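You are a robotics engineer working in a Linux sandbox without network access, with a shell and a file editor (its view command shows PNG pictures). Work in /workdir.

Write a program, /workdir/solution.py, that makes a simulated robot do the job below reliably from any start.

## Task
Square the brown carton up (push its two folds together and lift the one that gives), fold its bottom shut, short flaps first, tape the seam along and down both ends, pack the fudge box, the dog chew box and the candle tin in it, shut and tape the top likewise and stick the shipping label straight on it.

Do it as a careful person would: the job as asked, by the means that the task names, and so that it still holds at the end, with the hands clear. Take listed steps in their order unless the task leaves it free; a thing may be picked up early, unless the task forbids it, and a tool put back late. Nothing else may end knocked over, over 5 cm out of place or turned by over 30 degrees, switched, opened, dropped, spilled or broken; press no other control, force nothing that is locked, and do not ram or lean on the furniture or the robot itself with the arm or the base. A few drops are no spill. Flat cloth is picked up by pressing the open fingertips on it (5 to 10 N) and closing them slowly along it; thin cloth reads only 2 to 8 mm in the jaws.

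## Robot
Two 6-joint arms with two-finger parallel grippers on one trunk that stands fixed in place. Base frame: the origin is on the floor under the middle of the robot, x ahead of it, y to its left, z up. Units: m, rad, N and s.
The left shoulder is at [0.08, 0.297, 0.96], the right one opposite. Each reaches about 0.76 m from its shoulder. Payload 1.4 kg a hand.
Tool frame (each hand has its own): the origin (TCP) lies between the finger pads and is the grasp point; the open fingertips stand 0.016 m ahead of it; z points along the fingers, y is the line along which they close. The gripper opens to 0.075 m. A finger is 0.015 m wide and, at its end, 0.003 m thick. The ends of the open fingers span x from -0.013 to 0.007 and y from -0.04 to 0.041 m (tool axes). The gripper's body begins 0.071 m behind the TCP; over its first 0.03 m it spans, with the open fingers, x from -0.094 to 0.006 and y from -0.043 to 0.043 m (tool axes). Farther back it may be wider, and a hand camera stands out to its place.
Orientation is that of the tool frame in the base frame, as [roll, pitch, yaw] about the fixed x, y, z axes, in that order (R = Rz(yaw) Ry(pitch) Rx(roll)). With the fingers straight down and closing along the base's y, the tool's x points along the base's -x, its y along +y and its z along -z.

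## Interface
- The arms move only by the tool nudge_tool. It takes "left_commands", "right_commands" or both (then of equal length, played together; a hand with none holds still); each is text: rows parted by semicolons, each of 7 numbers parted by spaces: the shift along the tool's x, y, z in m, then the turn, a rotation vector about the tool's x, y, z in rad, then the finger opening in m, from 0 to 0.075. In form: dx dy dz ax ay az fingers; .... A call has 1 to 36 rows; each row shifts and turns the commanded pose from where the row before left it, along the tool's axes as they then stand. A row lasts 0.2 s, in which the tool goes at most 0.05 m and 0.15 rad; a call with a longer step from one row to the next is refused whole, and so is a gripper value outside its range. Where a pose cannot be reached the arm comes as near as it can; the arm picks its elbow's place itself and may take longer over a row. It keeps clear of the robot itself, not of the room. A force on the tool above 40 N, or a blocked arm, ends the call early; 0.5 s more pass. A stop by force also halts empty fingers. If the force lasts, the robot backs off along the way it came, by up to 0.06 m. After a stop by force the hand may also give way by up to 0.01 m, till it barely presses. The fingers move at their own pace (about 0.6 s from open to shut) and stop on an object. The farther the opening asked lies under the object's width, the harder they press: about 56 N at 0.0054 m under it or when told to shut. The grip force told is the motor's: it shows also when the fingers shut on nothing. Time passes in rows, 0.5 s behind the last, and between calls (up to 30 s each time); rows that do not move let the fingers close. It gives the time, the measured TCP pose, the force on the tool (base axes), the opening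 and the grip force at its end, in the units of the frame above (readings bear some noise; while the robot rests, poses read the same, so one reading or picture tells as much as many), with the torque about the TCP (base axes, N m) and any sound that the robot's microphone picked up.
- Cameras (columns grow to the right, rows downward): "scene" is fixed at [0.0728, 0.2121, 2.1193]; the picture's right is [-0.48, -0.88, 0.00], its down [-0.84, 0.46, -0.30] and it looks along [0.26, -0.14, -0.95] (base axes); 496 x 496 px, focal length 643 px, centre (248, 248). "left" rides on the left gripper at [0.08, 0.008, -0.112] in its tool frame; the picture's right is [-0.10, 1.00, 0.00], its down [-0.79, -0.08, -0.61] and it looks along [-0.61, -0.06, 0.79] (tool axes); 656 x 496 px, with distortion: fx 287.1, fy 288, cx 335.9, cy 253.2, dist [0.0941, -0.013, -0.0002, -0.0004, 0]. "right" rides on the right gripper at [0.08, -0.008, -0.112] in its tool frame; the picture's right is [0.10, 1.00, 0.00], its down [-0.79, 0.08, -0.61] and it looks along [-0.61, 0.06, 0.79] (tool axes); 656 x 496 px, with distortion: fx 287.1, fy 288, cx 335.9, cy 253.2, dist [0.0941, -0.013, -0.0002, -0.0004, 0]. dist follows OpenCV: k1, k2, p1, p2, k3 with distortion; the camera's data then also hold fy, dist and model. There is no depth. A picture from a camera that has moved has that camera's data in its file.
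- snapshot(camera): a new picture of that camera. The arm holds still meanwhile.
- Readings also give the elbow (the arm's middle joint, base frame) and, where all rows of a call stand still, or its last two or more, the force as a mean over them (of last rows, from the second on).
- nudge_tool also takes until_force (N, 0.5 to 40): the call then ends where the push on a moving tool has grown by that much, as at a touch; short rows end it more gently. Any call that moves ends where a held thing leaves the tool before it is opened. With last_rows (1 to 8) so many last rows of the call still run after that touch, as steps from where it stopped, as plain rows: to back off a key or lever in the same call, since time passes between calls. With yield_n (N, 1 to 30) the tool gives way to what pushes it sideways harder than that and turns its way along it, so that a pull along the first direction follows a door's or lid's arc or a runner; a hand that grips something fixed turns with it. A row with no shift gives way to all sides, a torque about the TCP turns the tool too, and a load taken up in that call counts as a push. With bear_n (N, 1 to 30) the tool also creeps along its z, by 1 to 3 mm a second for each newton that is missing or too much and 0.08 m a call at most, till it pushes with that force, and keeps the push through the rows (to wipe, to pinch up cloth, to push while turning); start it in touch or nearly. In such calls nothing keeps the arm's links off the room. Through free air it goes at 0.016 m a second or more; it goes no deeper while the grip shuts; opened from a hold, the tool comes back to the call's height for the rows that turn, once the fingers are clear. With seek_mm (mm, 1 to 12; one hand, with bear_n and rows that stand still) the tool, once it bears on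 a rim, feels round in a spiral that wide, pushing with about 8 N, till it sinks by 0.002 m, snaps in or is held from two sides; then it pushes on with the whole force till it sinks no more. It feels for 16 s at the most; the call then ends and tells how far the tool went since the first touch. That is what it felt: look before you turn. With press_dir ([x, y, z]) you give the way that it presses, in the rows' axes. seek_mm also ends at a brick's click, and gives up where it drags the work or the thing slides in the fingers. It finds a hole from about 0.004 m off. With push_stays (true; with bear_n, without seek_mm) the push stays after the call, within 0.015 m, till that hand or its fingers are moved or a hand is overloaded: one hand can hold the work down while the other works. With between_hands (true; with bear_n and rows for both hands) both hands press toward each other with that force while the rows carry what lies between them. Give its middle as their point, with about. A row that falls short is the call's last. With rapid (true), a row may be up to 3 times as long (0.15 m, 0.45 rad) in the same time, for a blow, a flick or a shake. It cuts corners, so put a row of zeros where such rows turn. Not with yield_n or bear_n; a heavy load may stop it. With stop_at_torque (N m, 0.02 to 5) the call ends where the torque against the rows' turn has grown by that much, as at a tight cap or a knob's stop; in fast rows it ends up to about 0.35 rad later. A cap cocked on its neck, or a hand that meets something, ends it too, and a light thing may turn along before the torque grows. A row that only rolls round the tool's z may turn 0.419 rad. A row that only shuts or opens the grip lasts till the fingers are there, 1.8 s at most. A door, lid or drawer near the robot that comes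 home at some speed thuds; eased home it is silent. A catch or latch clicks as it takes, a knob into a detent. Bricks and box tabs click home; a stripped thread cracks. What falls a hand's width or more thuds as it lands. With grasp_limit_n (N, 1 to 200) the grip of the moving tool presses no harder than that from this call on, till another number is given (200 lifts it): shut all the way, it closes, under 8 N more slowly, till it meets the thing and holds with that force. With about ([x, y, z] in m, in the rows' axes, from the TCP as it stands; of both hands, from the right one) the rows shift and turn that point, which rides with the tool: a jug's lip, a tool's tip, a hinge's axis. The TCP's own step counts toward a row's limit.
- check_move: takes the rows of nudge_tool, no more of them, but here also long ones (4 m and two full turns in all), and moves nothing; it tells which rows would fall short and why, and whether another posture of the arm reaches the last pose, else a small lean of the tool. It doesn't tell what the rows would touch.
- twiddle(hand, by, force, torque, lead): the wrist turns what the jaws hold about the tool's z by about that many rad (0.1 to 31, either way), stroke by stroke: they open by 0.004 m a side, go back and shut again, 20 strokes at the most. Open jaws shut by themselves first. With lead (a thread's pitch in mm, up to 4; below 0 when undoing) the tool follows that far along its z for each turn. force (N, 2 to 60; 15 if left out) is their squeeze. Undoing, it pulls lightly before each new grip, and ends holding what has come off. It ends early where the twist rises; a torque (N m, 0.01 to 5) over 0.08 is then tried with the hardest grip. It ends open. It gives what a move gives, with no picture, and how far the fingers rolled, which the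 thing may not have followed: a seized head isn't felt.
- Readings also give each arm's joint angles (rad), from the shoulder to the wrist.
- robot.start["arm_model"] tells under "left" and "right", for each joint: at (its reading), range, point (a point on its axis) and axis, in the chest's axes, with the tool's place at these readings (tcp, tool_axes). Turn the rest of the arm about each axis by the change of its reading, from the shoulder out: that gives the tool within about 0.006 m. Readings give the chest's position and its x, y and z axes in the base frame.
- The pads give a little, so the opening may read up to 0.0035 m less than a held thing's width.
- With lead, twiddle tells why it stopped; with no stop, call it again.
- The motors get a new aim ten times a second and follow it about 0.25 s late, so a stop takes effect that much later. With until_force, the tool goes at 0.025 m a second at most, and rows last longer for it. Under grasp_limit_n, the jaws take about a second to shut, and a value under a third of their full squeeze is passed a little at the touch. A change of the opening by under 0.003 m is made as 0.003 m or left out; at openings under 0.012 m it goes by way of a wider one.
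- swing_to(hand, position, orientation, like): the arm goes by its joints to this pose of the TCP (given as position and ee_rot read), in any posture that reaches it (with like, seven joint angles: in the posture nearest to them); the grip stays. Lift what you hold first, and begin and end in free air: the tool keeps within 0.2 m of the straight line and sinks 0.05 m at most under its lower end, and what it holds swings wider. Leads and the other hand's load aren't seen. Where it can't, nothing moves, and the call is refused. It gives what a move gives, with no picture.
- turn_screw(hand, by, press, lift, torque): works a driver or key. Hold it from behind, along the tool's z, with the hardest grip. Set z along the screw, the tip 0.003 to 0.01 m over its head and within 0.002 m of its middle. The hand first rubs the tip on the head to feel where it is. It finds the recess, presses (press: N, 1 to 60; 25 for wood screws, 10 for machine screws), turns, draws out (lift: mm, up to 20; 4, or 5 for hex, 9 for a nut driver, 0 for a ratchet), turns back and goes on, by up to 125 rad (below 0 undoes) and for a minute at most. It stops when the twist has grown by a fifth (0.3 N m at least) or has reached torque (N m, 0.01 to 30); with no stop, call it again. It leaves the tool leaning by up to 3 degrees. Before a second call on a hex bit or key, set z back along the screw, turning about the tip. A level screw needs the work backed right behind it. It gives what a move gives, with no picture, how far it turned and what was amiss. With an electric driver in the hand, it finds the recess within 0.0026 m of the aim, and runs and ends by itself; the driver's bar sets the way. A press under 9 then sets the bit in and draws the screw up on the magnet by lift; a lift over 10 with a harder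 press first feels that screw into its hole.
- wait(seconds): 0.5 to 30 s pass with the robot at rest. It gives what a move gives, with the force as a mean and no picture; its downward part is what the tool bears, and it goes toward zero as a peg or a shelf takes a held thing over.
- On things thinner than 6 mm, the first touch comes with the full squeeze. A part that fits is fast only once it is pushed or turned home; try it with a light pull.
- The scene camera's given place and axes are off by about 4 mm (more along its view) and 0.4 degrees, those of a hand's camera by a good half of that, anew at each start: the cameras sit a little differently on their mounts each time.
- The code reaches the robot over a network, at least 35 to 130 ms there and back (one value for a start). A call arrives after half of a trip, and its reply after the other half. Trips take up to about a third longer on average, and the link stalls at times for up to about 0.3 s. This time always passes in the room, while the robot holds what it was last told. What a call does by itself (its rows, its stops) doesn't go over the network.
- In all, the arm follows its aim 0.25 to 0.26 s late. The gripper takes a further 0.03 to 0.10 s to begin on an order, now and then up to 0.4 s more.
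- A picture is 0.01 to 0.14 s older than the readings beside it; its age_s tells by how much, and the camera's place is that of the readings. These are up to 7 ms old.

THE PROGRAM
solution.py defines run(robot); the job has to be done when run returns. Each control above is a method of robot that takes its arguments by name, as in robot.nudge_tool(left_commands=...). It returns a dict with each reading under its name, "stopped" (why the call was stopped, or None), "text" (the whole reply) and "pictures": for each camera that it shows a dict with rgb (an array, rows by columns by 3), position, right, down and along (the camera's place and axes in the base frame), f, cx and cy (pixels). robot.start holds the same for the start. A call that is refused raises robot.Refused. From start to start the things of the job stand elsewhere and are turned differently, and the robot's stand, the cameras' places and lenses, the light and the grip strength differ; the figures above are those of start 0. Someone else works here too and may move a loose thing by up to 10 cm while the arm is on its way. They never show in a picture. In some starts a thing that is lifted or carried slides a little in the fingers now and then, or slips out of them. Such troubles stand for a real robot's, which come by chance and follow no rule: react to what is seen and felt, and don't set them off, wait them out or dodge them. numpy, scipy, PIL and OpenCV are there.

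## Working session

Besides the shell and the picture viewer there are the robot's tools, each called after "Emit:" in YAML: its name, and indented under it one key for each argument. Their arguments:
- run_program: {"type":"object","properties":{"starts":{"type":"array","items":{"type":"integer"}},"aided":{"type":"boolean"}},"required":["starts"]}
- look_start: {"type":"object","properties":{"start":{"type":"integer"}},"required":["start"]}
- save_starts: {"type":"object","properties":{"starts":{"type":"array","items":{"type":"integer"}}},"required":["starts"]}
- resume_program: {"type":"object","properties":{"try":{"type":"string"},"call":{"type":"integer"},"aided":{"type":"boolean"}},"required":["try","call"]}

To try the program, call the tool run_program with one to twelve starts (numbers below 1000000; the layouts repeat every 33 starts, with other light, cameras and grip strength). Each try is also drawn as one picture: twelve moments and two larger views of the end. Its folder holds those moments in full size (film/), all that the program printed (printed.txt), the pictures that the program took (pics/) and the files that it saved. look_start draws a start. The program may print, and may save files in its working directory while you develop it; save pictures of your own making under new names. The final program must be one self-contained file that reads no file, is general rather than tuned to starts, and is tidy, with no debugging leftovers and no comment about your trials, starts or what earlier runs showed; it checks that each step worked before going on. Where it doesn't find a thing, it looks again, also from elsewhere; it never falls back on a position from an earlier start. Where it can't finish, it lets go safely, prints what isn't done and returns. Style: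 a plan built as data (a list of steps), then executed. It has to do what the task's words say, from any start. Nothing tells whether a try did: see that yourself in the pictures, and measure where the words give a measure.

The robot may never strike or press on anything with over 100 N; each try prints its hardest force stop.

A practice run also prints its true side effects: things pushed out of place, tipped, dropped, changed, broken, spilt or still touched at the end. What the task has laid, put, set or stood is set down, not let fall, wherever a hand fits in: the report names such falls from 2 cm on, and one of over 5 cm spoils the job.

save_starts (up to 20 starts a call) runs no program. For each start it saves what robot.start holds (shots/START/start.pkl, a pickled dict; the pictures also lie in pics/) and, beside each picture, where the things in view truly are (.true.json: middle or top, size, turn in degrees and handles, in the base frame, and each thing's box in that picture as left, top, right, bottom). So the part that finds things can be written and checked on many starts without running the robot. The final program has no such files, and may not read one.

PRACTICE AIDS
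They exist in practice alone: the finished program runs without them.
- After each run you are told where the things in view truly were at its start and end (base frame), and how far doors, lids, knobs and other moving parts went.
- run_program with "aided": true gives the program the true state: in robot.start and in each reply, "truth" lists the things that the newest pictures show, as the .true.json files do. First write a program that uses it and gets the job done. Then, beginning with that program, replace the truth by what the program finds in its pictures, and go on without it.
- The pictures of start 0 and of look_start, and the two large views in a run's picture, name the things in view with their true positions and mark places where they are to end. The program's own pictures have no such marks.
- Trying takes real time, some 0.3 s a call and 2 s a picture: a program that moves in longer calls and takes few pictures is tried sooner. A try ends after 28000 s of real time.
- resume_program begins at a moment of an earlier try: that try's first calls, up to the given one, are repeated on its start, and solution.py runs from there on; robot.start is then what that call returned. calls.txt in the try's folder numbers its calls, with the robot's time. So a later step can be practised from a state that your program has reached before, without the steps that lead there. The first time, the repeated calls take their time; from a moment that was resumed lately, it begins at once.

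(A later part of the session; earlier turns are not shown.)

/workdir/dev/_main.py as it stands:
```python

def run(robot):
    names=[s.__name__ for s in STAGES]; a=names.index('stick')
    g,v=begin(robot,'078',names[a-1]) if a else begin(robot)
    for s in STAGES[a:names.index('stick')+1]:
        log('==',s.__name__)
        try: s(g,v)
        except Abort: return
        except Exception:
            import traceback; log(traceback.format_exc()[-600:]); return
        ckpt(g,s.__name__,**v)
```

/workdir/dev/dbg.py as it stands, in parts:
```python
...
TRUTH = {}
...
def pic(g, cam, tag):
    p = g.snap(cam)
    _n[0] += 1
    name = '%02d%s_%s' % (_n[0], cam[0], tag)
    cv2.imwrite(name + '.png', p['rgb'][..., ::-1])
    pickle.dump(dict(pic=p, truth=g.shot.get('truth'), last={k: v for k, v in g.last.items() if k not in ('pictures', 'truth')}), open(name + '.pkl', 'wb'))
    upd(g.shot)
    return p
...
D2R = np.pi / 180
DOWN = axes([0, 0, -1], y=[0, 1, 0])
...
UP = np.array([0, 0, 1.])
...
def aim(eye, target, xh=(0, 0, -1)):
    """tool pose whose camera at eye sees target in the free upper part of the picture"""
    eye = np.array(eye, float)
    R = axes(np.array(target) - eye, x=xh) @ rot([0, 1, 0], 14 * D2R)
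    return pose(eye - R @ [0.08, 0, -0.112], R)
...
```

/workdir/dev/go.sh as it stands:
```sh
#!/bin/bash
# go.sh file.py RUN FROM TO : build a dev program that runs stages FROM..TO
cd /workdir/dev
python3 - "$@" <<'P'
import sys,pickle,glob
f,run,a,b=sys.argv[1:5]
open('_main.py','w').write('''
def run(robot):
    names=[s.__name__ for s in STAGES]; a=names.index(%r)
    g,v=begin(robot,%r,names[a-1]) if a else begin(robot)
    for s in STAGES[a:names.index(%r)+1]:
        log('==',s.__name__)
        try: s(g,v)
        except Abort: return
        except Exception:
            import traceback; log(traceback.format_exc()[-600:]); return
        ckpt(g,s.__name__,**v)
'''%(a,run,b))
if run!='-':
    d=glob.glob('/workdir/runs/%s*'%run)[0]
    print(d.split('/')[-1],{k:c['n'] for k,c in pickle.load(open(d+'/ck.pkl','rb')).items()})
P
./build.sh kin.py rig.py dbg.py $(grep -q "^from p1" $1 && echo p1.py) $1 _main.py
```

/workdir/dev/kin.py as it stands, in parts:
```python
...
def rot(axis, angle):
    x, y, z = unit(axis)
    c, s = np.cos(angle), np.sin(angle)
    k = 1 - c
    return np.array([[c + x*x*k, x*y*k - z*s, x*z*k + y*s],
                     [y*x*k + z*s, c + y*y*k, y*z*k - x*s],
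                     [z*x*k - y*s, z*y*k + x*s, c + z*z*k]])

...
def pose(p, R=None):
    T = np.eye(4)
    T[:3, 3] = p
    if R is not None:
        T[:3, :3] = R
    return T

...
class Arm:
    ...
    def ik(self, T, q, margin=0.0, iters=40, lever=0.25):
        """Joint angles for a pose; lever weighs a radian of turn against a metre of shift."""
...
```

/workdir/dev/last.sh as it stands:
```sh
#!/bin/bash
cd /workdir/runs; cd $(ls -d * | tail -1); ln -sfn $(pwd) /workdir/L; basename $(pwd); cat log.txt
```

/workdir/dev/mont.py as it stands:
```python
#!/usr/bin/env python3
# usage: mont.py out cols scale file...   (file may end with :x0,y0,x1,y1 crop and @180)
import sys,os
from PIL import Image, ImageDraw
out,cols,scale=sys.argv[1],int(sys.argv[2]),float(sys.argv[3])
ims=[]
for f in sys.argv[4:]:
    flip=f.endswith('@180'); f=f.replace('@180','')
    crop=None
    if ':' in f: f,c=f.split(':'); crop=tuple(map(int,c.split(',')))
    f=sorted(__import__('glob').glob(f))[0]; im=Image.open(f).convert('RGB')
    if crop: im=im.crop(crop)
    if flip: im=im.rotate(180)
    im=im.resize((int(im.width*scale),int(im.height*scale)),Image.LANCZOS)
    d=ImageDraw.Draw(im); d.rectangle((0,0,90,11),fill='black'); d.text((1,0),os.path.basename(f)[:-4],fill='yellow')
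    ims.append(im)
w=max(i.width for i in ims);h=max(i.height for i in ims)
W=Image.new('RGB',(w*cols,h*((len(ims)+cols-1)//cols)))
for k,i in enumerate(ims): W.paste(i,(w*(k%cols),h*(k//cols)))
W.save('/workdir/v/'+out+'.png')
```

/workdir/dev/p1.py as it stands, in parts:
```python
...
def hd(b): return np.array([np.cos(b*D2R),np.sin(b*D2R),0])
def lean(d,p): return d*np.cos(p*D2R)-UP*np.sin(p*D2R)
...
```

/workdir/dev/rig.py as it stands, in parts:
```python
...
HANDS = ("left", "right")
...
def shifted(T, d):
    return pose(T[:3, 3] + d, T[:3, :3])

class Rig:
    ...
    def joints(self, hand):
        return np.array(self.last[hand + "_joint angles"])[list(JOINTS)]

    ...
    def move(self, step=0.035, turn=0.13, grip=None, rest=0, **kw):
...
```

Emit:
resume_program:
  try: "078_start11"
  call: 252
  aided: true

```text
start 11: the program ran to its end; ended at 578 s after 16 calls; force stops 0; side effects: none; picture: runs/079_start11/film.png
truly, at the start (base frame, m): brown carton middle [0.425, -0.005, 0.75], turned -90.0 degrees; fudge box middle [0.31, 0.24, 0.766], turned -86.0 degrees; brown carton inside top [0.38, -0.005, 0.836], turned -90.0 degrees; dog chew box middle [0.418, 0.236, 0.768], turned -146.0 degrees; candle tin middle [0.315, -0.355, 0.768], turned -90.0 degrees; shipping label middle [0.545, 0.26, 0.823], turned -90.0 degrees; brown carton left bottom flap middle [0.335, 0.03, 0.757], turned to 0.0 degrees (shut 90.0, open 0.0); brown carton back bottom flap middle [0.331, -0.175, 0.76], turned to 0.0 degrees (shut 90.0, open 0.0); brown carton front bottom flap middle [0.331, -0.005, 0.75], turned to 0.0 degrees (shut 90.0, open 0.0); brown carton left wall middle [0.425, 0.03, 0.757], turned to 2.0 degrees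 (shut 90.0, open 0.0); label feeder middle [0.571, 0.26, 0.785], turned -90.0 degrees; brown carton right bottom flap middle [0.335, -0.21, 0.753], turned to -0.0 degrees (shut 90.0, open 0.0); brown carton back wall middle [0.425, -0.175, 0.76], turned to 178.0 degrees (shut 90.0, open 0.0); brown carton left top flap middle [0.515, 0.03, 0.757], turned to 0.0 degrees (shut 90.0, open 0.0); grey packing board middle [0.45, -0.09, 0.744], turned -90.0 degrees; brown carton right wall middle [0.425, -0.21, 0.753], turned to 2.0 degrees (shut 90.0, open 0.0)
truly, at the end (base frame, m): brown carton middle [0.481, -0.029, 0.8], turned -33.0 degrees; shipping label middle [0.459, -0.068, 0.855], turned -122.0 degrees; brown carton left top flap middle [0.368, -0.059, 0.847], turned to 89.8 degrees (shut 90.0, open 0.0); brown carton back top flap middle [0.41, -0.138, 0.851], turned to 90.1 degrees (shut 90.0, open 0.0); brown carton left wall middle [0.332, -0.035, 0.8], turned to 89.9 degrees (shut 90.0, open 0.0); brown carton right top flap middle [0.5, -0.144, 0.847], turned to 89.8 degrees (shut 90.0, open 0.0); brown carton front top flap middle [0.458, -0.065, 0.852], turned to 88.3 degrees (shut 90.0, open 0.0); brown carton back wall middle [0.386, -0.174, 0.8], turned to 90.1 degrees (shut 90.0, open 0.0); brown carton right wall middle [0.536, -0.168, 0.8], turned to 89.9 degrees (shut 90.0, open 0.0); grey packing board middle [0.451, -0.091, 0.744], turned -90.0 degrees; red tape gun middle [0.443, -0.461, 0.777], turned 12.0 degrees; carton leaflet middle [0.789, -0.159, 0.873], turned -94.0 degrees; label feeder middle [0.572, 0.26, 0.785], turned -90.0 degrees
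truly, parts that move: brown carton left bottom flap turns from 90 (shut) to 0 (open) degrees: 0 at the start, 0 to 0 on the way, 0 at the end; brown carton back bottom flap turns from 90 (shut) to 0 (open) degrees: 0 at the start, 0 to 90 on the way, 90 at the end; brown carton front bottom flap turns from 90 (shut) to 0 (open) degrees: 0 at the start, 0 to 0 on the way, 0 at the end; brown carton left wall turns from 90 (shut) to 0 (open) degrees: 2 at the start, 2 to 89.9 on the way, 89.9 at the end; brown carton right bottom flap turns from 90 (shut) to 0 (open) degrees: -0 at the start, -0 to -0 on the way, -0 at the end; brown carton back wall turns from 90 (shut) to 0 (open) degrees: 178 at the start, 90.1 to 178 on the way, 90.1 at the end; brown carton left top flap turns from 90 (shut) to 0 (open) degrees: 0 at the start, 0 to 89.9 on the way, 89.8 at the end; brown carton right wall turns from 90 (shut) to 0 (open) degrees: 2 at the start, 2 to 89.9 on the way, 89.9 at the end
```

```bash
cd /workdir/dev; ./last.sh | cut -c1-230 ; cd ..; rm -f v/a.png; python3 dev/mont.py a 3 0.8 L/0?[lr]_*.png
```

```text
079_start11
resumed 556.5 556.5 0,0,0,0,0,0
== stick
[ 0.4557 -0.068   0.855 ] 327.0
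above t563 G[443,-461,777 y12 t0] L[465,-76,909 y-122 t33] bb=90 bt=90 ft=88 lt=90 rt=90 W=90 |l 424,-48,939 e-1,-1,-1 r-1,0,0 F0,0,0 w0.3
{'centre': [0.465, -0.076, 0.909], 'yaw': -122.0, 'tilt': 33, 'foot_top_z': [0.881, 0.938]}
touch t566 C[482,-29,800 y-33 t90] L[460,-69,874 y-122 t23] |l 414,-40,897 e0,1,2 r-1,0,0 F0,0,0 w0.3
{'centre': [0.46, -0.069, 0.874], 'yaw': -122.0, 'tilt': 23, 'foot_top_z': [0.854, 0.895]}
down t568 L[460,-69,860 y-122 t1] |l 411,-38,868 e0,0,3 r-1,0,0 F1,0,1 w0.3
{'centre': [0.46, -0.069, 0.86], 'yaw': -122.0, 'tilt': 1, 'foot_top_z': [0.853, 0.867]}
press t571 C[481,-29,800 y-33 t90] L[459,-69,860 y-122 t1] |l 411,-38,868 e0,0,3 r-1,0,0 F1,-1,0 w0.3 |r 469,-87,871 e6,9,24 r2,-2,0 F-1,-1,8 w0.0
open t572 L[459,-68,859 y-122 t2] |l 412,-39,871 e1,-1,6 r-2,0,0 F-1,0,1 w12.3
{'centre': [0.459, -0.068, 0.859], 'yaw': -122.0, 'tilt': 2, 'foot_top_z': [0.853, 0.865]}
out t575 L[459,-68,856 y-122 t2] |l 344,6,894 e1,0,-2 r0,0,0 F1,0,-2 w12.3
{'centre': [0.459, -0.068, 0.856], 'yaw': -122.0, 'tilt': 2, 'foot_top_z': [0.853, 0.858]}
{'centre': [0.459, -0.068, 0.855], 'yaw': -122.0, 'tilt': 2, 'foot_top_z': [0.853, 0.856]}
CKPT stick call 268
```

View /workdir/v/a.png

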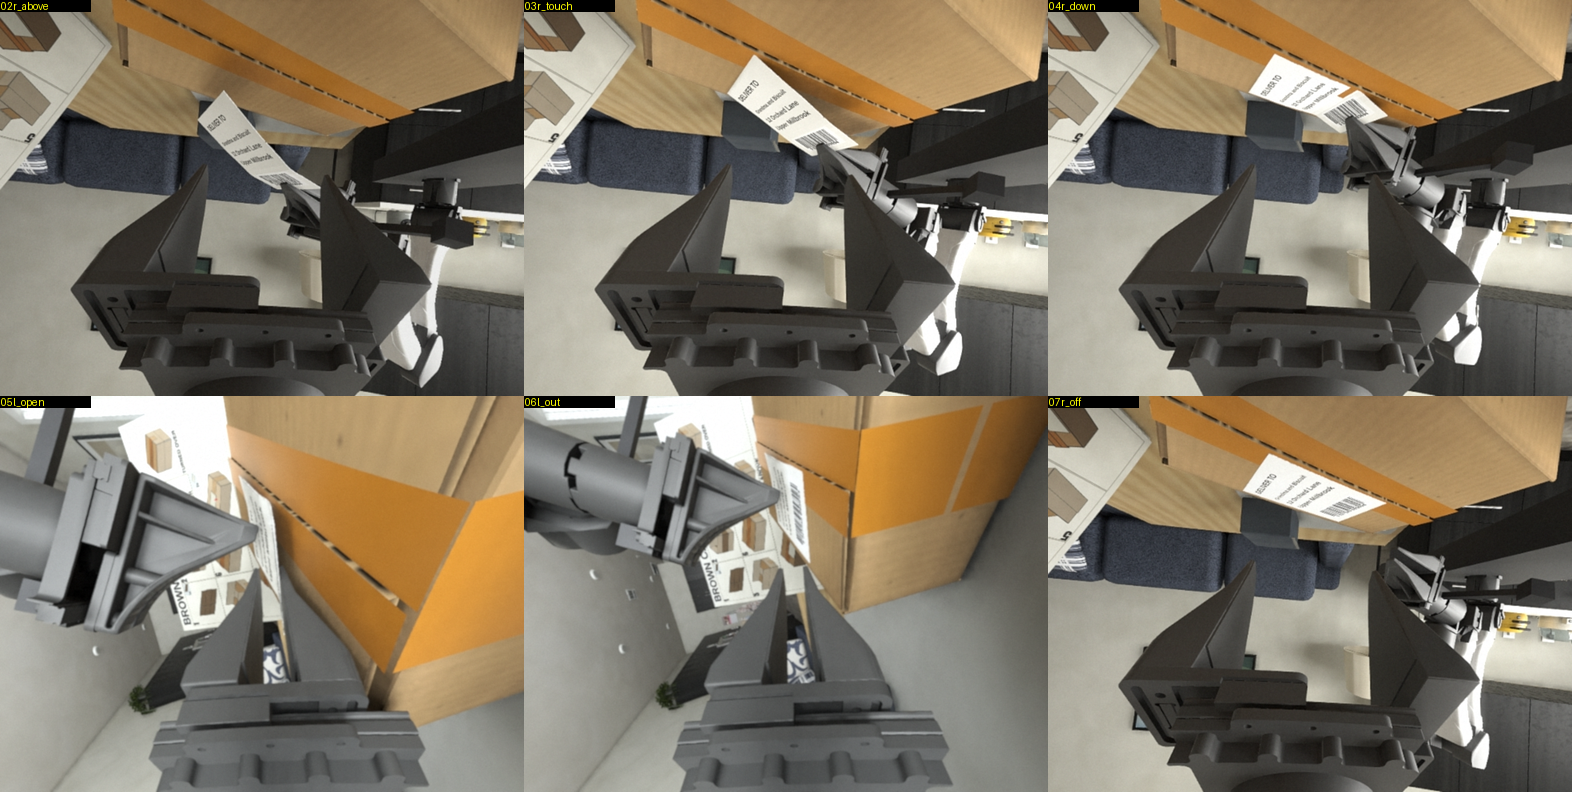

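```bash
cd /workdir
ls shots/0 shots/0/pics; python3 - <<'P'
import json
j=json.load(open('/workdir/shots/0/pics/000_left.true.json')); print(type(j)); 
for t in (j if isinstance(j,list) else j['things']): print(t)
P
rm -f v/a.png; python3 dev/mont.py a 6 0.52 $(for i in $(seq 0 17); do echo shots/$i/pics/000_scene.png; done)
```

```text
shots/0:
pics
start.pkl

shots/0/pics:
000_left.json
000_left.png
000_left.true.json
000_right.json
000_right.png
000_right.true.json
000_scene.json
000_scene.png
000_scene.true.json
<class 'dict'>
{'name': 'brown carton', 'centre': [0.474, 0.021, 0.75], 'size': [0.24, 0.101, 0.004], 'yaw': -89.0, 'tilt': 0, 'foot_top_z': [0.748, 0.751], 'box': [89, 196, 254, 233]}
{'name': 'fudge box', 'centre': [0.33, 0.222, 0.766], 'size': [0.11, 0.052, 0.036], 'yaw': 82.0, 'tilt': 0, 'foot_top_z': [0.748, 0.784], 'box': [232, 75, 357, 152]}
{'name': 'brown carton inside', 'top': [0.429, 0.021, 0.836], 'size': [0.228, 0.158], 'yaw': -89.0}
{'name': 'dog chew box', 'centre': [0.449, 0.203, 0.768], 'size': [0.1, 0.055, 0.04], 'yaw': -130.0, 'tilt': 0, 'foot_top_z': [0.748, 0.788], 'box': [246, 178, 342, 264]}
{'name': 'candle tin', 'centre': [0.331, -0.306, 0.768], 'size': [0.055, 0.055, 0.04], 'yaw': 73.0, 'tilt': 0, 'foot_top_z': [0.748, 0.788]}
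{'name': 'shipping label', 'centre': [0.591, 0.287, 0.823], 'size': [0.076, 0.114, 0.0], 'yaw': -89.0, 'tilt': 0, 'foot_top_z': [0.822, 0.824], 'box': [339, 295, 400, 356]}
{'name': 'brown carton back bottom flap', 'centre': [0.382, -0.15, 0.76], 'handles': [[0.347, -0.189, 0.76]], 'moves': 'turns', 'axis': [0.01, -1.0, 0.0], 'pivot': [0.425, -0.149, 0.76], 'now': 0.0, 'shut_open': [90.0, 0.0], 'box': [-9, 132, 89, 221]}
{'name': 'brown carton left bottom flap', 'centre': [0.384, 0.055, 0.757], 'handles': [[0.349, 0.028, 0.758]], 'moves': 'turns', 'axis': [0.01, -1.0, 0.03], 'pivot': [0.427, 0.056, 0.757], 'now': 0.0, 'shut_open': [90.0, 0.0], 'box': [42, 121, 241, 218]}
{'name': 'brown carton left wall', 'centre': [0.474, 0.056, 0.757], 'moves': 'turns', 'axis': [-1.0, -0.01, 0.0], 'pivot': [0.475, -0.029, 0.758], 'now': 2.0, 'shut_open': [90.0, 0.0], 'box': [94, 201, 254, 278]}
{'name': 'brown carton front bottom flap', 'centre': [0.38, 0.02, 0.75], 'handles': [[0.345, 0.059, 0.75]], 'moves': 'turns', 'axis': [-0.01, 1.0, 0.0], 'pivot': [0.423, 0.02, 0.75], 'now': 0.0, 'shut_open': [90.0, 0.0], 'box': [-10, 114, 241, 213]}
{'name': 'label feeder', 'centre': [0.617, 0.287, 0.785], 'size': [0.12, 0.118, 0.075], 'yaw': -89.0, 'tilt': 0, 'foot_top_z': [0.748, 0.823], 'box': [323, 276, 414, 367]}
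{'name': 'brown carton back wall', 'centre': [0.476, -0.149, 0.76], 'moves': 'turns', 'axis': [-1.0, -0.01, 0.0], 'pivot': [0.477, -0.269, 0.758], 'now': 178.0, 'shut_open': [90.0, 0.0], 'box': [-7, 211, 137, 292]}
{'name': 'brown carton left top flap', 'centre': [0.564, 0.057, 0.757], 'handles': [[0.598, 0.057, 0.757]], 'moves': 'turns', 'axis': [-0.01, 1.0, -0.03], 'pivot': [0.52, 0.057, 0.757], 'now': 0.0, 'shut_open': [90.0, 0.0], 'box': [136, 268, 225, 321]}
{'name': 'grey packing board', 'centre': [0.5, -0.064, 0.744], 'size': [0.92, 0.37, 0.008], 'yaw': -89.0, 'tilt': 0, 'foot_top_z': [0.74, 0.748], 'box': [-13, 62, 468, 365]}
{'name': 'brown carton front top flap', 'centre': [0.568, 0.022, 0.75], 'handles': [[0.603, 0.022, 0.75]], 'moves': 'turns', 'axis': [0.01, -1.0, 0.0], 'pivot': [0.525, 0.021, 0.75], 'now': 0.0, 'shut_open': [90.0, 0.0], 'box': [135, 278, 272, 317]}
{'name': 'brown carton back top flap', 'centre': [0.57, -0.148, 0.76], 'handles': [[0.604, -0.148, 0.76]], 'moves': 'turns', 'axis': [-0.01, 1.0, 0.0], 'pivot': [0.526, -0.148, 0.76], 'now': 0.0, 'shut_open': [90.0, 0.0], 'box': [-8, 280, 162, 339]}
```

View /workdir/v/a.png

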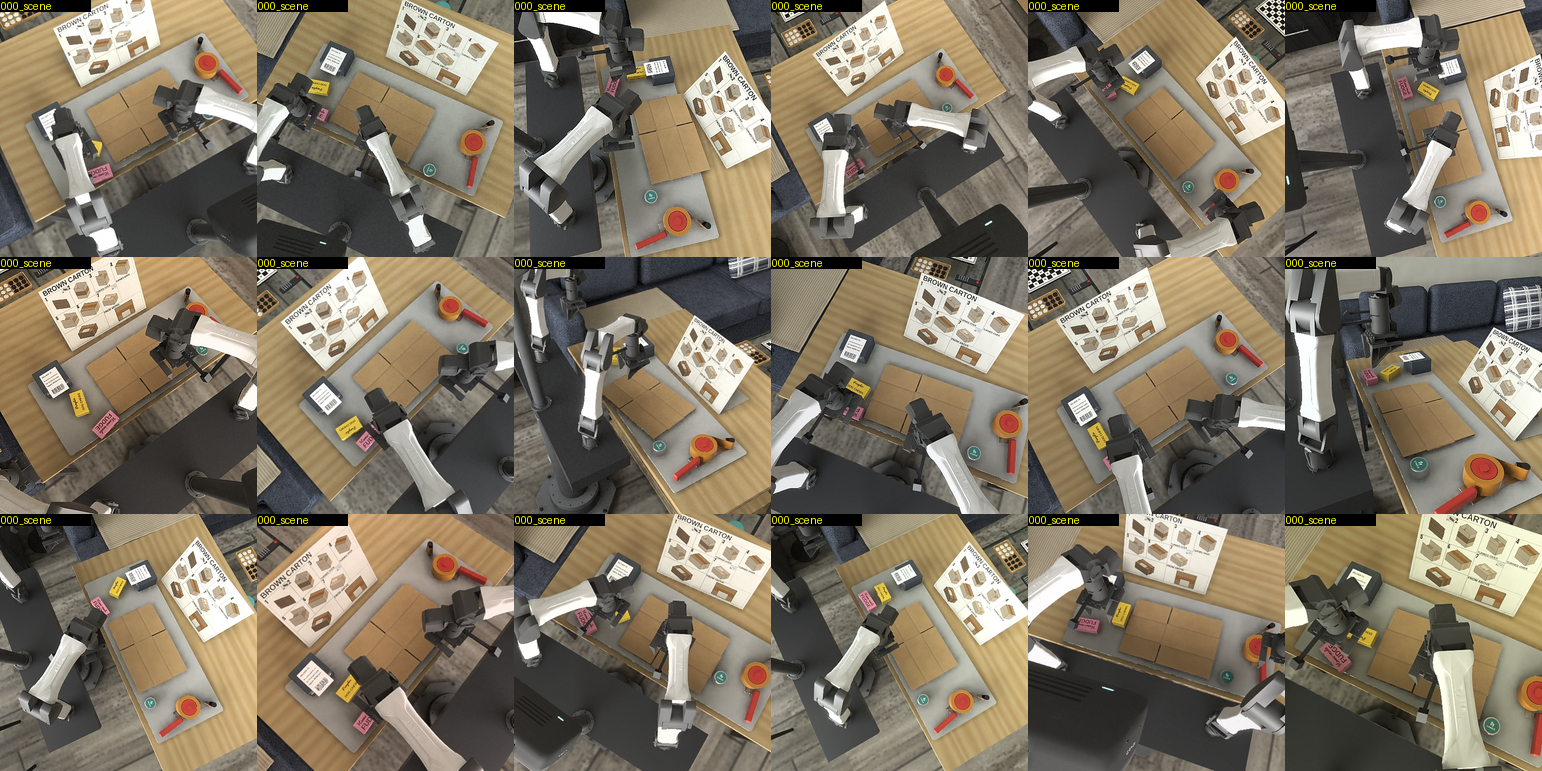

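```bash
cd /workdir/dev; cat > t18.py <<'P'
import json,pickle,numpy as np,itertools
from kin import *
from scipy.optimize import least_squares
np.set_printoptions(precision=1,suppress=True,linewidth=200)
def proj(p,P,x):
    R=np.array([p['right'],p['down'],p['along']]).T; R=Rot.from_rotvec(x[:3]).as_matrix()@R
    Q=(P-np.array(p['position'])-x[3:])@R
    u=Q[:,0]/Q[:,2]; v=Q[:,1]/Q[:,2]; k=p.get('dist',[0]*5); r=u*u+v*v; s=1+k[0]*r+k[1]*r*r
    return np.c_[p['f']*u*s+p['cx'],p.get('fy',p['f'])*v*s+p['cy']]
for s in range(14):
    S=pickle.load(open('/workdir/shots/%d/start.pkl'%s,'rb'))
    for cam in ('left','scene'):
        p=S['pictures'][cam]; T=json.load(open('/workdir/shots/%d/pics/000_%s.true.json'%(s,cam)))['things']
        O=[]
        for t in T:
            if 'box' in t and t['name'] in('fudge box','dog chew box','shipping label','label feeder','brown carton'):
                b=t['box']
                if min(b)<3 or b[2]>650 or b[3]>490: continue
                P=np.array(list(itertools.product((-.5,.5),repeat=3)))*t['size']@rot([0,0,1],np.radians(t['yaw'])).T+t['centre']; O.append((P,b))
        def res(x): return np.concatenate([np.r_[proj(p,P,x).min(0),proj(p,P,x).max(0)]-b for P,b in O]+[x[3:]*200])
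        if len(O)<3: continue
        r=least_squares(res,np.zeros(6)); print(s,cam,len(O),'rms0 %.1f rms %.1f'%(res(np.zeros(6)).std(),r.fun.std()),np.degrees(r.x[:3]),r.x[3:]*1000)
P
python3 t18.py
```

```text
0 left 5 rms0 14.2 rms 6.9 [-7.7  0.8  0.6] [-5.  52.  -0.7]
0 scene 4 rms0 10.2 rms 9.5 [ 1.4  0.6 -3.9] [6.1 3.2 3.1]
1 left 5 rms0 10.5 rms 6.3 [-5.6  1.8 -0.9] [-16.   38.6  47.7]
1 scene 4 rms0 4.2 rms 3.0 [ 1.1  1.5 -3.9] [0.9 0.9 2.2]
2 left 5 rms0 14.3 rms 7.3 [-10.   -2.7   0. ] [-2.6 59.3 12.7]
2 scene 4 rms0 2.0 rms 1.3 [-0.5  0.1 -0.1] [ 0.6 -3.   3.3]
3 left 4 rms0 18.8 rms 3.8 [-10.5  -0.1  -1.4] [ 7.3 52.6 33.8]
3 scene 3 rms0 4.7 rms 4.5 [ 0.4  0.7 -2.2] [-2.1 -1.3  8.1]
4 left 5 rms0 17.6 rms 4.8 [-8.2 -1.3 -3.1] [ 1.8 48.1 21.3]
4 scene 4 rms0 4.0 rms 3.1 [ 1.1  1.6 -2.5] [-2.3 -6.5 11.4]
5 left 5 rms0 15.0 rms 4.3 [-9.5  6.3  1.1] [14.6 56.9 17.7]
5 scene 4 rms0 2.3 rms 1.8 [-0.4 -0.1  1.2] [1.9 0.  1.3]
6 scene 3 rms0 1.1 rms 0.4 [-0.2  0.   0.1] [-0.1  0.1  1.1]
7 left 5 rms0 16.0 rms 9.3 [-3.8 -3.6 -0.5] [-51.6  14.5  28.6]
7 scene 4 rms0 2.0 rms 1.7 [-0.2 -0.1  1.1] [ 1.2 -0.1  9.2]
8 left 3 rms0 48.0 rms 12.6 [-17.6   0.   -9.9] [ 32.2 129.9 -79.6]
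9 left 5 rms0 20.1 rms 10.6 [-7.6 -2.9 -0.1] [-28.4  43.7  50.8]
9 scene 4 rms0 5.8 rms 4.2 [ 1.6  1.6 -3.4] [6.2 3.6 1.5]
10 left 5 rms0 16.1 rms 10.4 [-3.  -2.1  0.7] [-50.6  12.   35.5]
10 scene 4 rms0 11.1 rms 8.3 [-3.  -0.7  9.3] [ 7.6 -1.8 23.5]
11 left 5 rms0 8.7 rms 3.3 [-6.   1.1 -0.7] [ 7.8 41.3  7.2]
11 scene 4 rms0 1.6 rms 0.6 [ 0.1  0.1 -0.4] [ 0.  -1.6  0.3]
12 left 3 rms0 50.3 rms 19.8 [-16.6   4.6 -16.3] [102.5 207.4 -47.2]
12 scene 3 rms0 2.1 rms 1.4 [-0.1 -0.6  0.4] [-0.8 -3.   5.7]
13 left 5 rms0 17.0 rms 10.9 [-6.6 -1.2  1.3] [-30.6  32.8  38.6]
13 scene 4 rms0 7.9 rms 5.0 [-1.8  0.5  5.2] [ 4.3 -2.  21.5]
```

```bash
cd /workdir/dev; cat > e18.py <<'P'
from p1 import *
def calib(g,v):
    c=np.array(TRUTH['brown carton']['centre']); u=hd(TRUTH['brown carton']['yaw']); m=c+u*.085
    rng=np.random.default_rng(5)
    for h in HANDS:
        o='right' if h=='left' else 'left'
        g.move(**{o:pose([.25,S[o]*.45,1.12],DOWN)})
        n=0; q=g.joints(h)
        while n<13:
            az=rng.uniform(-80,30)*S[h]; el=rng.uniform(25,75); dist=rng.uniform(.3,.4); roll=rng.choice([0,0,-90,90,-45,45])
            tgt=m+Y*S[h]*rng.uniform(0,.12); d=lean(hd(az),el)
            T=aim(tgt-d*dist,tgt,rot(d,roll*D2R)@-hd(az))
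            q2,e=g.arm[h].ik(T,q,iters=80); a=g.arm[h]
            if e>5e-4 or min((q2-a.lo).min(),(a.hi-q2).min())<.1 or T[2,3]<.89 or T[0,3]<.28: continue
            hi=lambda T: pose([T[0,3],T[1,3],max(T[2,3],1.0)],T[:3,:3])
            try: g.move(**{h:[hi(g.cmd[h]),hi(T),T]},rest=2,step=.045,turn=.14)
            except Abort: continue
            pic(g,h,'c'); n+=1; q=q2
        g.move(**{h:[shifted(g.cmd[h],UP*.1),pose([.25,S[h]*.45,1.12],DOWN)]})
    pic(g,'scene','c')
STAGES=[calib]
P
./go.sh e18.py - calib calib
```

```text
built
```

Emit:
run_program:
  starts: [0,11,3,7]
  aided: true

```text
start 0: the program ran to its end; ended at 101 s after 57 calls; force stops 0; side effects: none; picture: runs/080_start0/film.png
truly, at the start (base frame, m): brown carton middle [0.474, 0.021, 0.75], turned -89.0 degrees; fudge box middle [0.33, 0.222, 0.766], turned 82.0 degrees; brown carton inside top [0.429, 0.021, 0.836], turned -89.0 degrees; dog chew box middle [0.449, 0.203, 0.768], turned -130.0 degrees; candle tin middle [0.331, -0.306, 0.768], turned 73.0 degrees; shipping label middle [0.591, 0.287, 0.823], turned -89.0 degrees; brown carton back bottom flap middle [0.382, -0.15, 0.76], turned to 0.0 degrees (shut 90.0, open 0.0); brown carton left bottom flap middle [0.384, 0.055, 0.757], turned to 0.0 degrees (shut 90.0, open 0.0); brown carton left wall middle [0.474, 0.056, 0.757], turned to 2.0 degrees (shut 90.0, open 0.0); brown carton front bottom flap middle [0.38, 0.02, 0.75], turned to 0.0 degrees (shut 90.0, open 0.0); label feeder middle [0.617, 0.287, 0.785], turned -89.0 degrees; brown carton back wall middle [0.476, -0.149, 0.76], turned to 178.0 degrees (shut 90.0, open 0.0); brown carton left top flap middle [0.564, 0.057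, 0.757], turned to 0.0 degrees (shut 90.0, open 0.0); grey packing board middle [0.5, -0.064, 0.744], turned -89.0 degrees; brown carton front top flap middle [0.568, 0.022, 0.75], turned to 0.0 degrees (shut 90.0, open 0.0); brown carton back top flap middle [0.57, -0.148, 0.76], turned to 0.0 degrees (shut 90.0, open 0.0)
truly, at the end (base frame, m): brown carton middle [0.474, 0.021, 0.75], turned -89.0 degrees; fudge box middle [0.33, 0.222, 0.766], turned 82.0 degrees; brown carton inside top [0.429, 0.021, 0.836], turned -89.0 degrees; dog chew box middle [0.449, 0.203, 0.768], turned -130.0 degrees; candle tin middle [0.331, -0.306, 0.768], turned 73.0 degrees; shipping label middle [0.591, 0.287, 0.823], turned -89.0 degrees; red tape gun middle [0.493, -0.44, 0.777], turned 11.0 degrees
truly, parts that move: brown carton back bottom flap turns from 90 (shut) to 0 (open) degrees: 0 at the start, 0 to 0 on the way, 0 at the end; brown carton left bottom flap turns from 90 (shut) to 0 (open) degrees: 0 at the start, 0 to 0 on the way, 0 at the end; brown carton left wall turns from 90 (shut) to 0 (open) degrees: 2 at the start, 2 to 2 on the way, 2 at the end; brown carton front bottom flap turns from 90 (shut) to 0 (open) degrees: 0 at the start, 0 to 0 on the way, 0 at the end; brown carton back wall turns from 90 (shut) to 0 (open) degrees: 178 at the start, 178 to 178 on the way, 178 at the end; brown carton left top flap turns from 90 (shut) to 0 (open) degrees: 0 at the start, 0 to 0 on the way, 0 at the end; brown carton front top flap turns from 90 (shut) to 0 (open) degrees: 0 at the start, 0 to 0 on the way, 0 at the end; brown carton back top flap turns from 90 (shut) to 0 (open) degrees: 0 at the start, 0 to 0 on the way, 0 at the end

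start 11: the program ran to its end; ended at 100 s after 57 calls; force stops 0; side effects: none; picture: runs/080_start11/film.png
truly, at the start (base frame, m): brown carton middle [0.425, -0.005, 0.75], turned -90.0 degrees; fudge box middle [0.31, 0.24, 0.766], turned -86.0 degrees; brown carton inside top [0.38, -0.005, 0.836], turned -90.0 degrees; dog chew box middle [0.418, 0.236, 0.768], turned -146.0 degrees; candle tin middle [0.315, -0.355, 0.768], turned -90.0 degrees; shipping label middle [0.545, 0.26, 0.823], turned -90.0 degrees; brown carton left bottom flap middle [0.335, 0.03, 0.757], turned to 0.0 degrees (shut 90.0, open 0.0); brown carton back bottom flap middle [0.331, -0.175, 0.76], turned to 0.0 degrees (shut 90.0, open 0.0); brown carton front bottom flap middle [0.331, -0.005, 0.75], turned to 0.0 degrees (shut 90.0, open 0.0); brown carton left wall middle [0.425, 0.03, 0.757], turned to 2.0 degrees (shut 90.0, open 0.0); label feeder middle [0.571, 0.26, 0.785], turned -90.0 degrees; brown carton right bottom flap middle [0.335, -0.21, 0.753], turned to -0.0 degrees (shut 90.0, open 0.0); brown carton back wall middle [0.425, -0.175, 0.76], turned to 178.0 degrees (shut 90.0, open 0.0); brown carton left top flap middle [0.515, 0.03, 0.757], turned to 0.0 degrees (shut 90.0, open 0.0); grey packing board middle [0.45, -0.09, 0.744], turned -90.0 degrees; brown carton right wall middle [0.425, -0.21, 0.753], turned to 2.0 degrees (shut 90.0, open 0.0)
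truly, at the end (base frame, m): brown carton middle [0.425, -0.005, 0.75], turned -90.0 degrees; fudge box middle [0.31, 0.24, 0.766], turned -86.0 degrees; brown carton inside top [0.38, -0.005, 0.836], turned -90.0 degrees; dog chew box middle [0.418, 0.236, 0.768], turned -146.0 degrees; candle tin middle [0.315, -0.355, 0.768], turned -90.0 degrees; red tape gun middle [0.439, -0.466, 0.777], turned 10.0 degrees; brown carton right bottom flap middle [0.335, -0.21, 0.753], turned to -0.0 degrees (shut 90.0, open 0.0)
truly, parts that move: brown carton left bottom flap turns from 90 (shut) to 0 (open) degrees: 0 at the start, 0 to 0 on the way, 0 at the end; brown carton back bottom flap turns from 90 (shut) to 0 (open) degrees: 0 at the start, 0 to 0 on the way, 0 at the end; brown carton front bottom flap turns from 90 (shut) to 0 (open) degrees: 0 at the start, 0 to 0 on the way, 0 at the end; brown carton left wall turns from 90 (shut) to 0 (open) degrees: 2 at the start, 2 to 2 on the way, 2 at the end; brown carton right bottom flap turns from 90 (shut) to 0 (open) degrees: -0 at the start, -0 to -0 on the way, -0 at the end; brown carton back wall turns from 90 (shut) to 0 (open) degrees: 178 at the start, 178 to 178 on the way, 178 at the end; brown carton left top flap turns from 90 (shut) to 0 (open) degrees: 0 at the start, 0 to 0 on the way, 0 at the end; brown carton right wall turns from 90 (shut) to 0 (open) degrees: 2 at the start, 2 to 2 on the way, 2 at the end

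start 3: the program ran to its end; ended at 100 s after 57 calls; force stops 0; side effects: none; picture: runs/080_start3/film.png
truly, at the start (base frame, m): brown carton middle [0.376, 0.009, 0.75], turned -89.0 degrees; fudge box middle [0.256, 0.251, 0.766], turned -85.0 degrees; brown carton inside top [0.332, 0.008, 0.836], turned -89.0 degrees; dog chew box middle [0.384, 0.221, 0.768], turned 47.0 degrees; candle tin middle [0.275, -0.343, 0.768], turned -89.0 degrees; shipping label middle [0.49, 0.277, 0.823], turned -89.0 degrees; brown carton front bottom flap middle [0.283, 0.007, 0.75], turned to 0.0 degrees (shut 90.0, open 0.0); brown carton back bottom flap middle [0.287, -0.163, 0.76], turned to 0.0 degrees (shut 90.0, open 0.0); brown carton left bottom flap middle [0.286, 0.042, 0.757], turned to 0.0 degrees (shut 90.0, open 0.0); brown carton back wall middle [0.38, -0.161, 0.76], turned to 178.0 degrees (shut 90.0, open 0.0); brown carton left wall middle [0.376, 0.044, 0.757], turned to 2.0 degrees (shut 90.0, open 0.0); grey packing board middle [0.403, -0.075, 0.744], turned -89.0 degrees; brown carton front top flap middle [0.47, 0.011, 0.75], turned to 0.0 degrees (shut 90.0, open 0.0); brown carton back top flap middle [0.474, -0.159, 0.76], turned to 0.0 degrees (shut 90.0, open 0.0); brown carton left top flap middle [0.465, 0.046, 0.757], turned to 0.0 degrees (shut 90.0, open 0.0); label feeder middle [0.516, 0.277, 0.785], turned -89.0 degrees
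truly, at the end (base frame, m): fudge box middle [0.256, 0.251, 0.766], turned -85.0 degrees; brown carton inside top [0.332, 0.008, 0.836], turned -89.0 degrees; dog chew box middle [0.384, 0.221, 0.768], turned 47.0 degrees; candle tin middle [0.275, -0.343, 0.768], turned -89.0 degrees; shipping label middle [0.49, 0.277, 0.823], turned -89.0 degrees; red tape gun middle [0.401, -0.451, 0.777], turned 11.0 degrees
truly, parts that move: brown carton front bottom flap turns from 90 (shut) to 0 (open) degrees: 0 at the start, 0 to 0 on the way, 0 at the end; brown carton back bottom flap turns from 90 (shut) to 0 (open) degrees: 0 at the start, 0 to 0 on the way, 0 at the end; brown carton left bottom flap turns from 90 (shut) to 0 (open) degrees: 0 at the start, 0 to 0 on the way, 0 at the end; brown carton back wall turns from 90 (shut) to 0 (open) degrees: 178 at the start, 178 to 178 on the way, 178 at the end; brown carton left wall turns from 90 (shut) to 0 (open) degrees: 2 at the start, 2 to 2 on the way, 2 at the end; brown carton front top flap turns from 90 (shut) to 0 (open) degrees: 0 at the start, 0 to 0 on the way, 0 at the end; brown carton back top flap turns from 90 (shut) to 0 (open) degrees: 0 at the start, 0 to 0 on the way, 0 at the end; brown carton left top flap turns from 90 (shut) to 0 (open) degrees: 0 at the start, 0 to 0 on the way, 0 at the end

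start 7: the program ran to its end; ended at 108 s after 57 calls; force stops 0; side effects: none; picture: runs/080_start7/film.png
truly, at the start (base frame, m): brown carton middle [0.525, 0.045, 0.75], turned -90.0 degrees; fudge box middle [0.41, 0.29, 0.766], turned -86.0 degrees; brown carton inside top [0.48, 0.045, 0.836], turned -90.0 degrees; dog chew box middle [0.496, 0.324, 0.768], turned 79.0 degrees; candle tin middle [0.395, -0.283, 0.768], turned 96.0 degrees; shipping label middle [0.645, 0.31, 0.823], turned -90.0 degrees; brown carton back bottom flap middle [0.431, -0.125, 0.76], turned to 0.0 degrees (shut 90.0, open 0.0); brown carton left bottom flap middle [0.435, 0.08, 0.757], turned to 0.0 degrees (shut 90.0, open 0.0); brown carton right bottom flap middle [0.435, -0.16, 0.753], turned to -0.0 degrees (shut 90.0, open 0.0); brown carton front bottom flap middle [0.431, 0.045, 0.75], turned to 0.0 degrees (shut 90.0, open 0.0); brown carton left wall middle [0.525, 0.08, 0.757], turned to 2.0 degrees (shut 90.0, open 0.0); brown carton back wall middle [0.525, -0.125, 0.76], turned to 178.0 degrees (shut 90.0, open 0.0); grey packing board middle [0.55, -0.04, 0.744], turned -90.0 degrees; brown carton left top flap middle [0.615, 0.08, 0.757], turned to 0.0 degrees (shut 90.0, open 0.0); label feeder middle [0.671, 0.31, 0.785], turned -90.0 degrees; brown carton front top flap middle [0.619, 0.045, 0.75], turned to 0.0 degrees (shut 90.0, open 0.0)
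truly, at the end (base frame, m): brown carton middle [0.525, 0.045, 0.75], turned -90.0 degrees; fudge box middle [0.41, 0.29, 0.766], turned -86.0 degrees; brown carton inside top [0.48, 0.045, 0.836], turned -90.0 degrees; dog chew box middle [0.496, 0.324, 0.768], turned 79.0 degrees; candle tin middle [0.395, -0.283, 0.768], turned 96.0 degrees; shipping label middle [0.645, 0.31, 0.823], turned -90.0 degrees
truly, parts that move: brown carton back bottom flap turns from 90 (shut) to 0 (open) degrees: 0 at the start, 0 to 0 on the way, 0 at the end; brown carton left bottom flap turns from 90 (shut) to 0 (open) degrees: 0 at the start, 0 to 0 on the way, 0 at the end; brown carton right bottom flap turns from 90 (shut) to 0 (open) degrees: -0 at the start, -0 to -0 on the way, -0 at the end; brown carton front bottom flap turns from 90 (shut) to 0 (open) degrees: 0 at the start, 0 to 0 on the way, 0 at the end; brown carton left wall turns from 90 (shut) to 0 (open) degrees: 2 at the start, 2 to 2 on the way, 2 at the end; brown carton back wall turns from 90 (shut) to 0 (open) degrees: 178 at the start, 178 to 178 on the way, 178 at the end; brown carton left top flap turns from 90 (shut) to 0 (open) degrees: 0 at the start, 0 to 0 on the way, 0 at the end; brown carton front top flap turns from 90 (shut) to 0 (open) degrees: 0 at the start, 0 to 0 on the way, 0 at the end
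```

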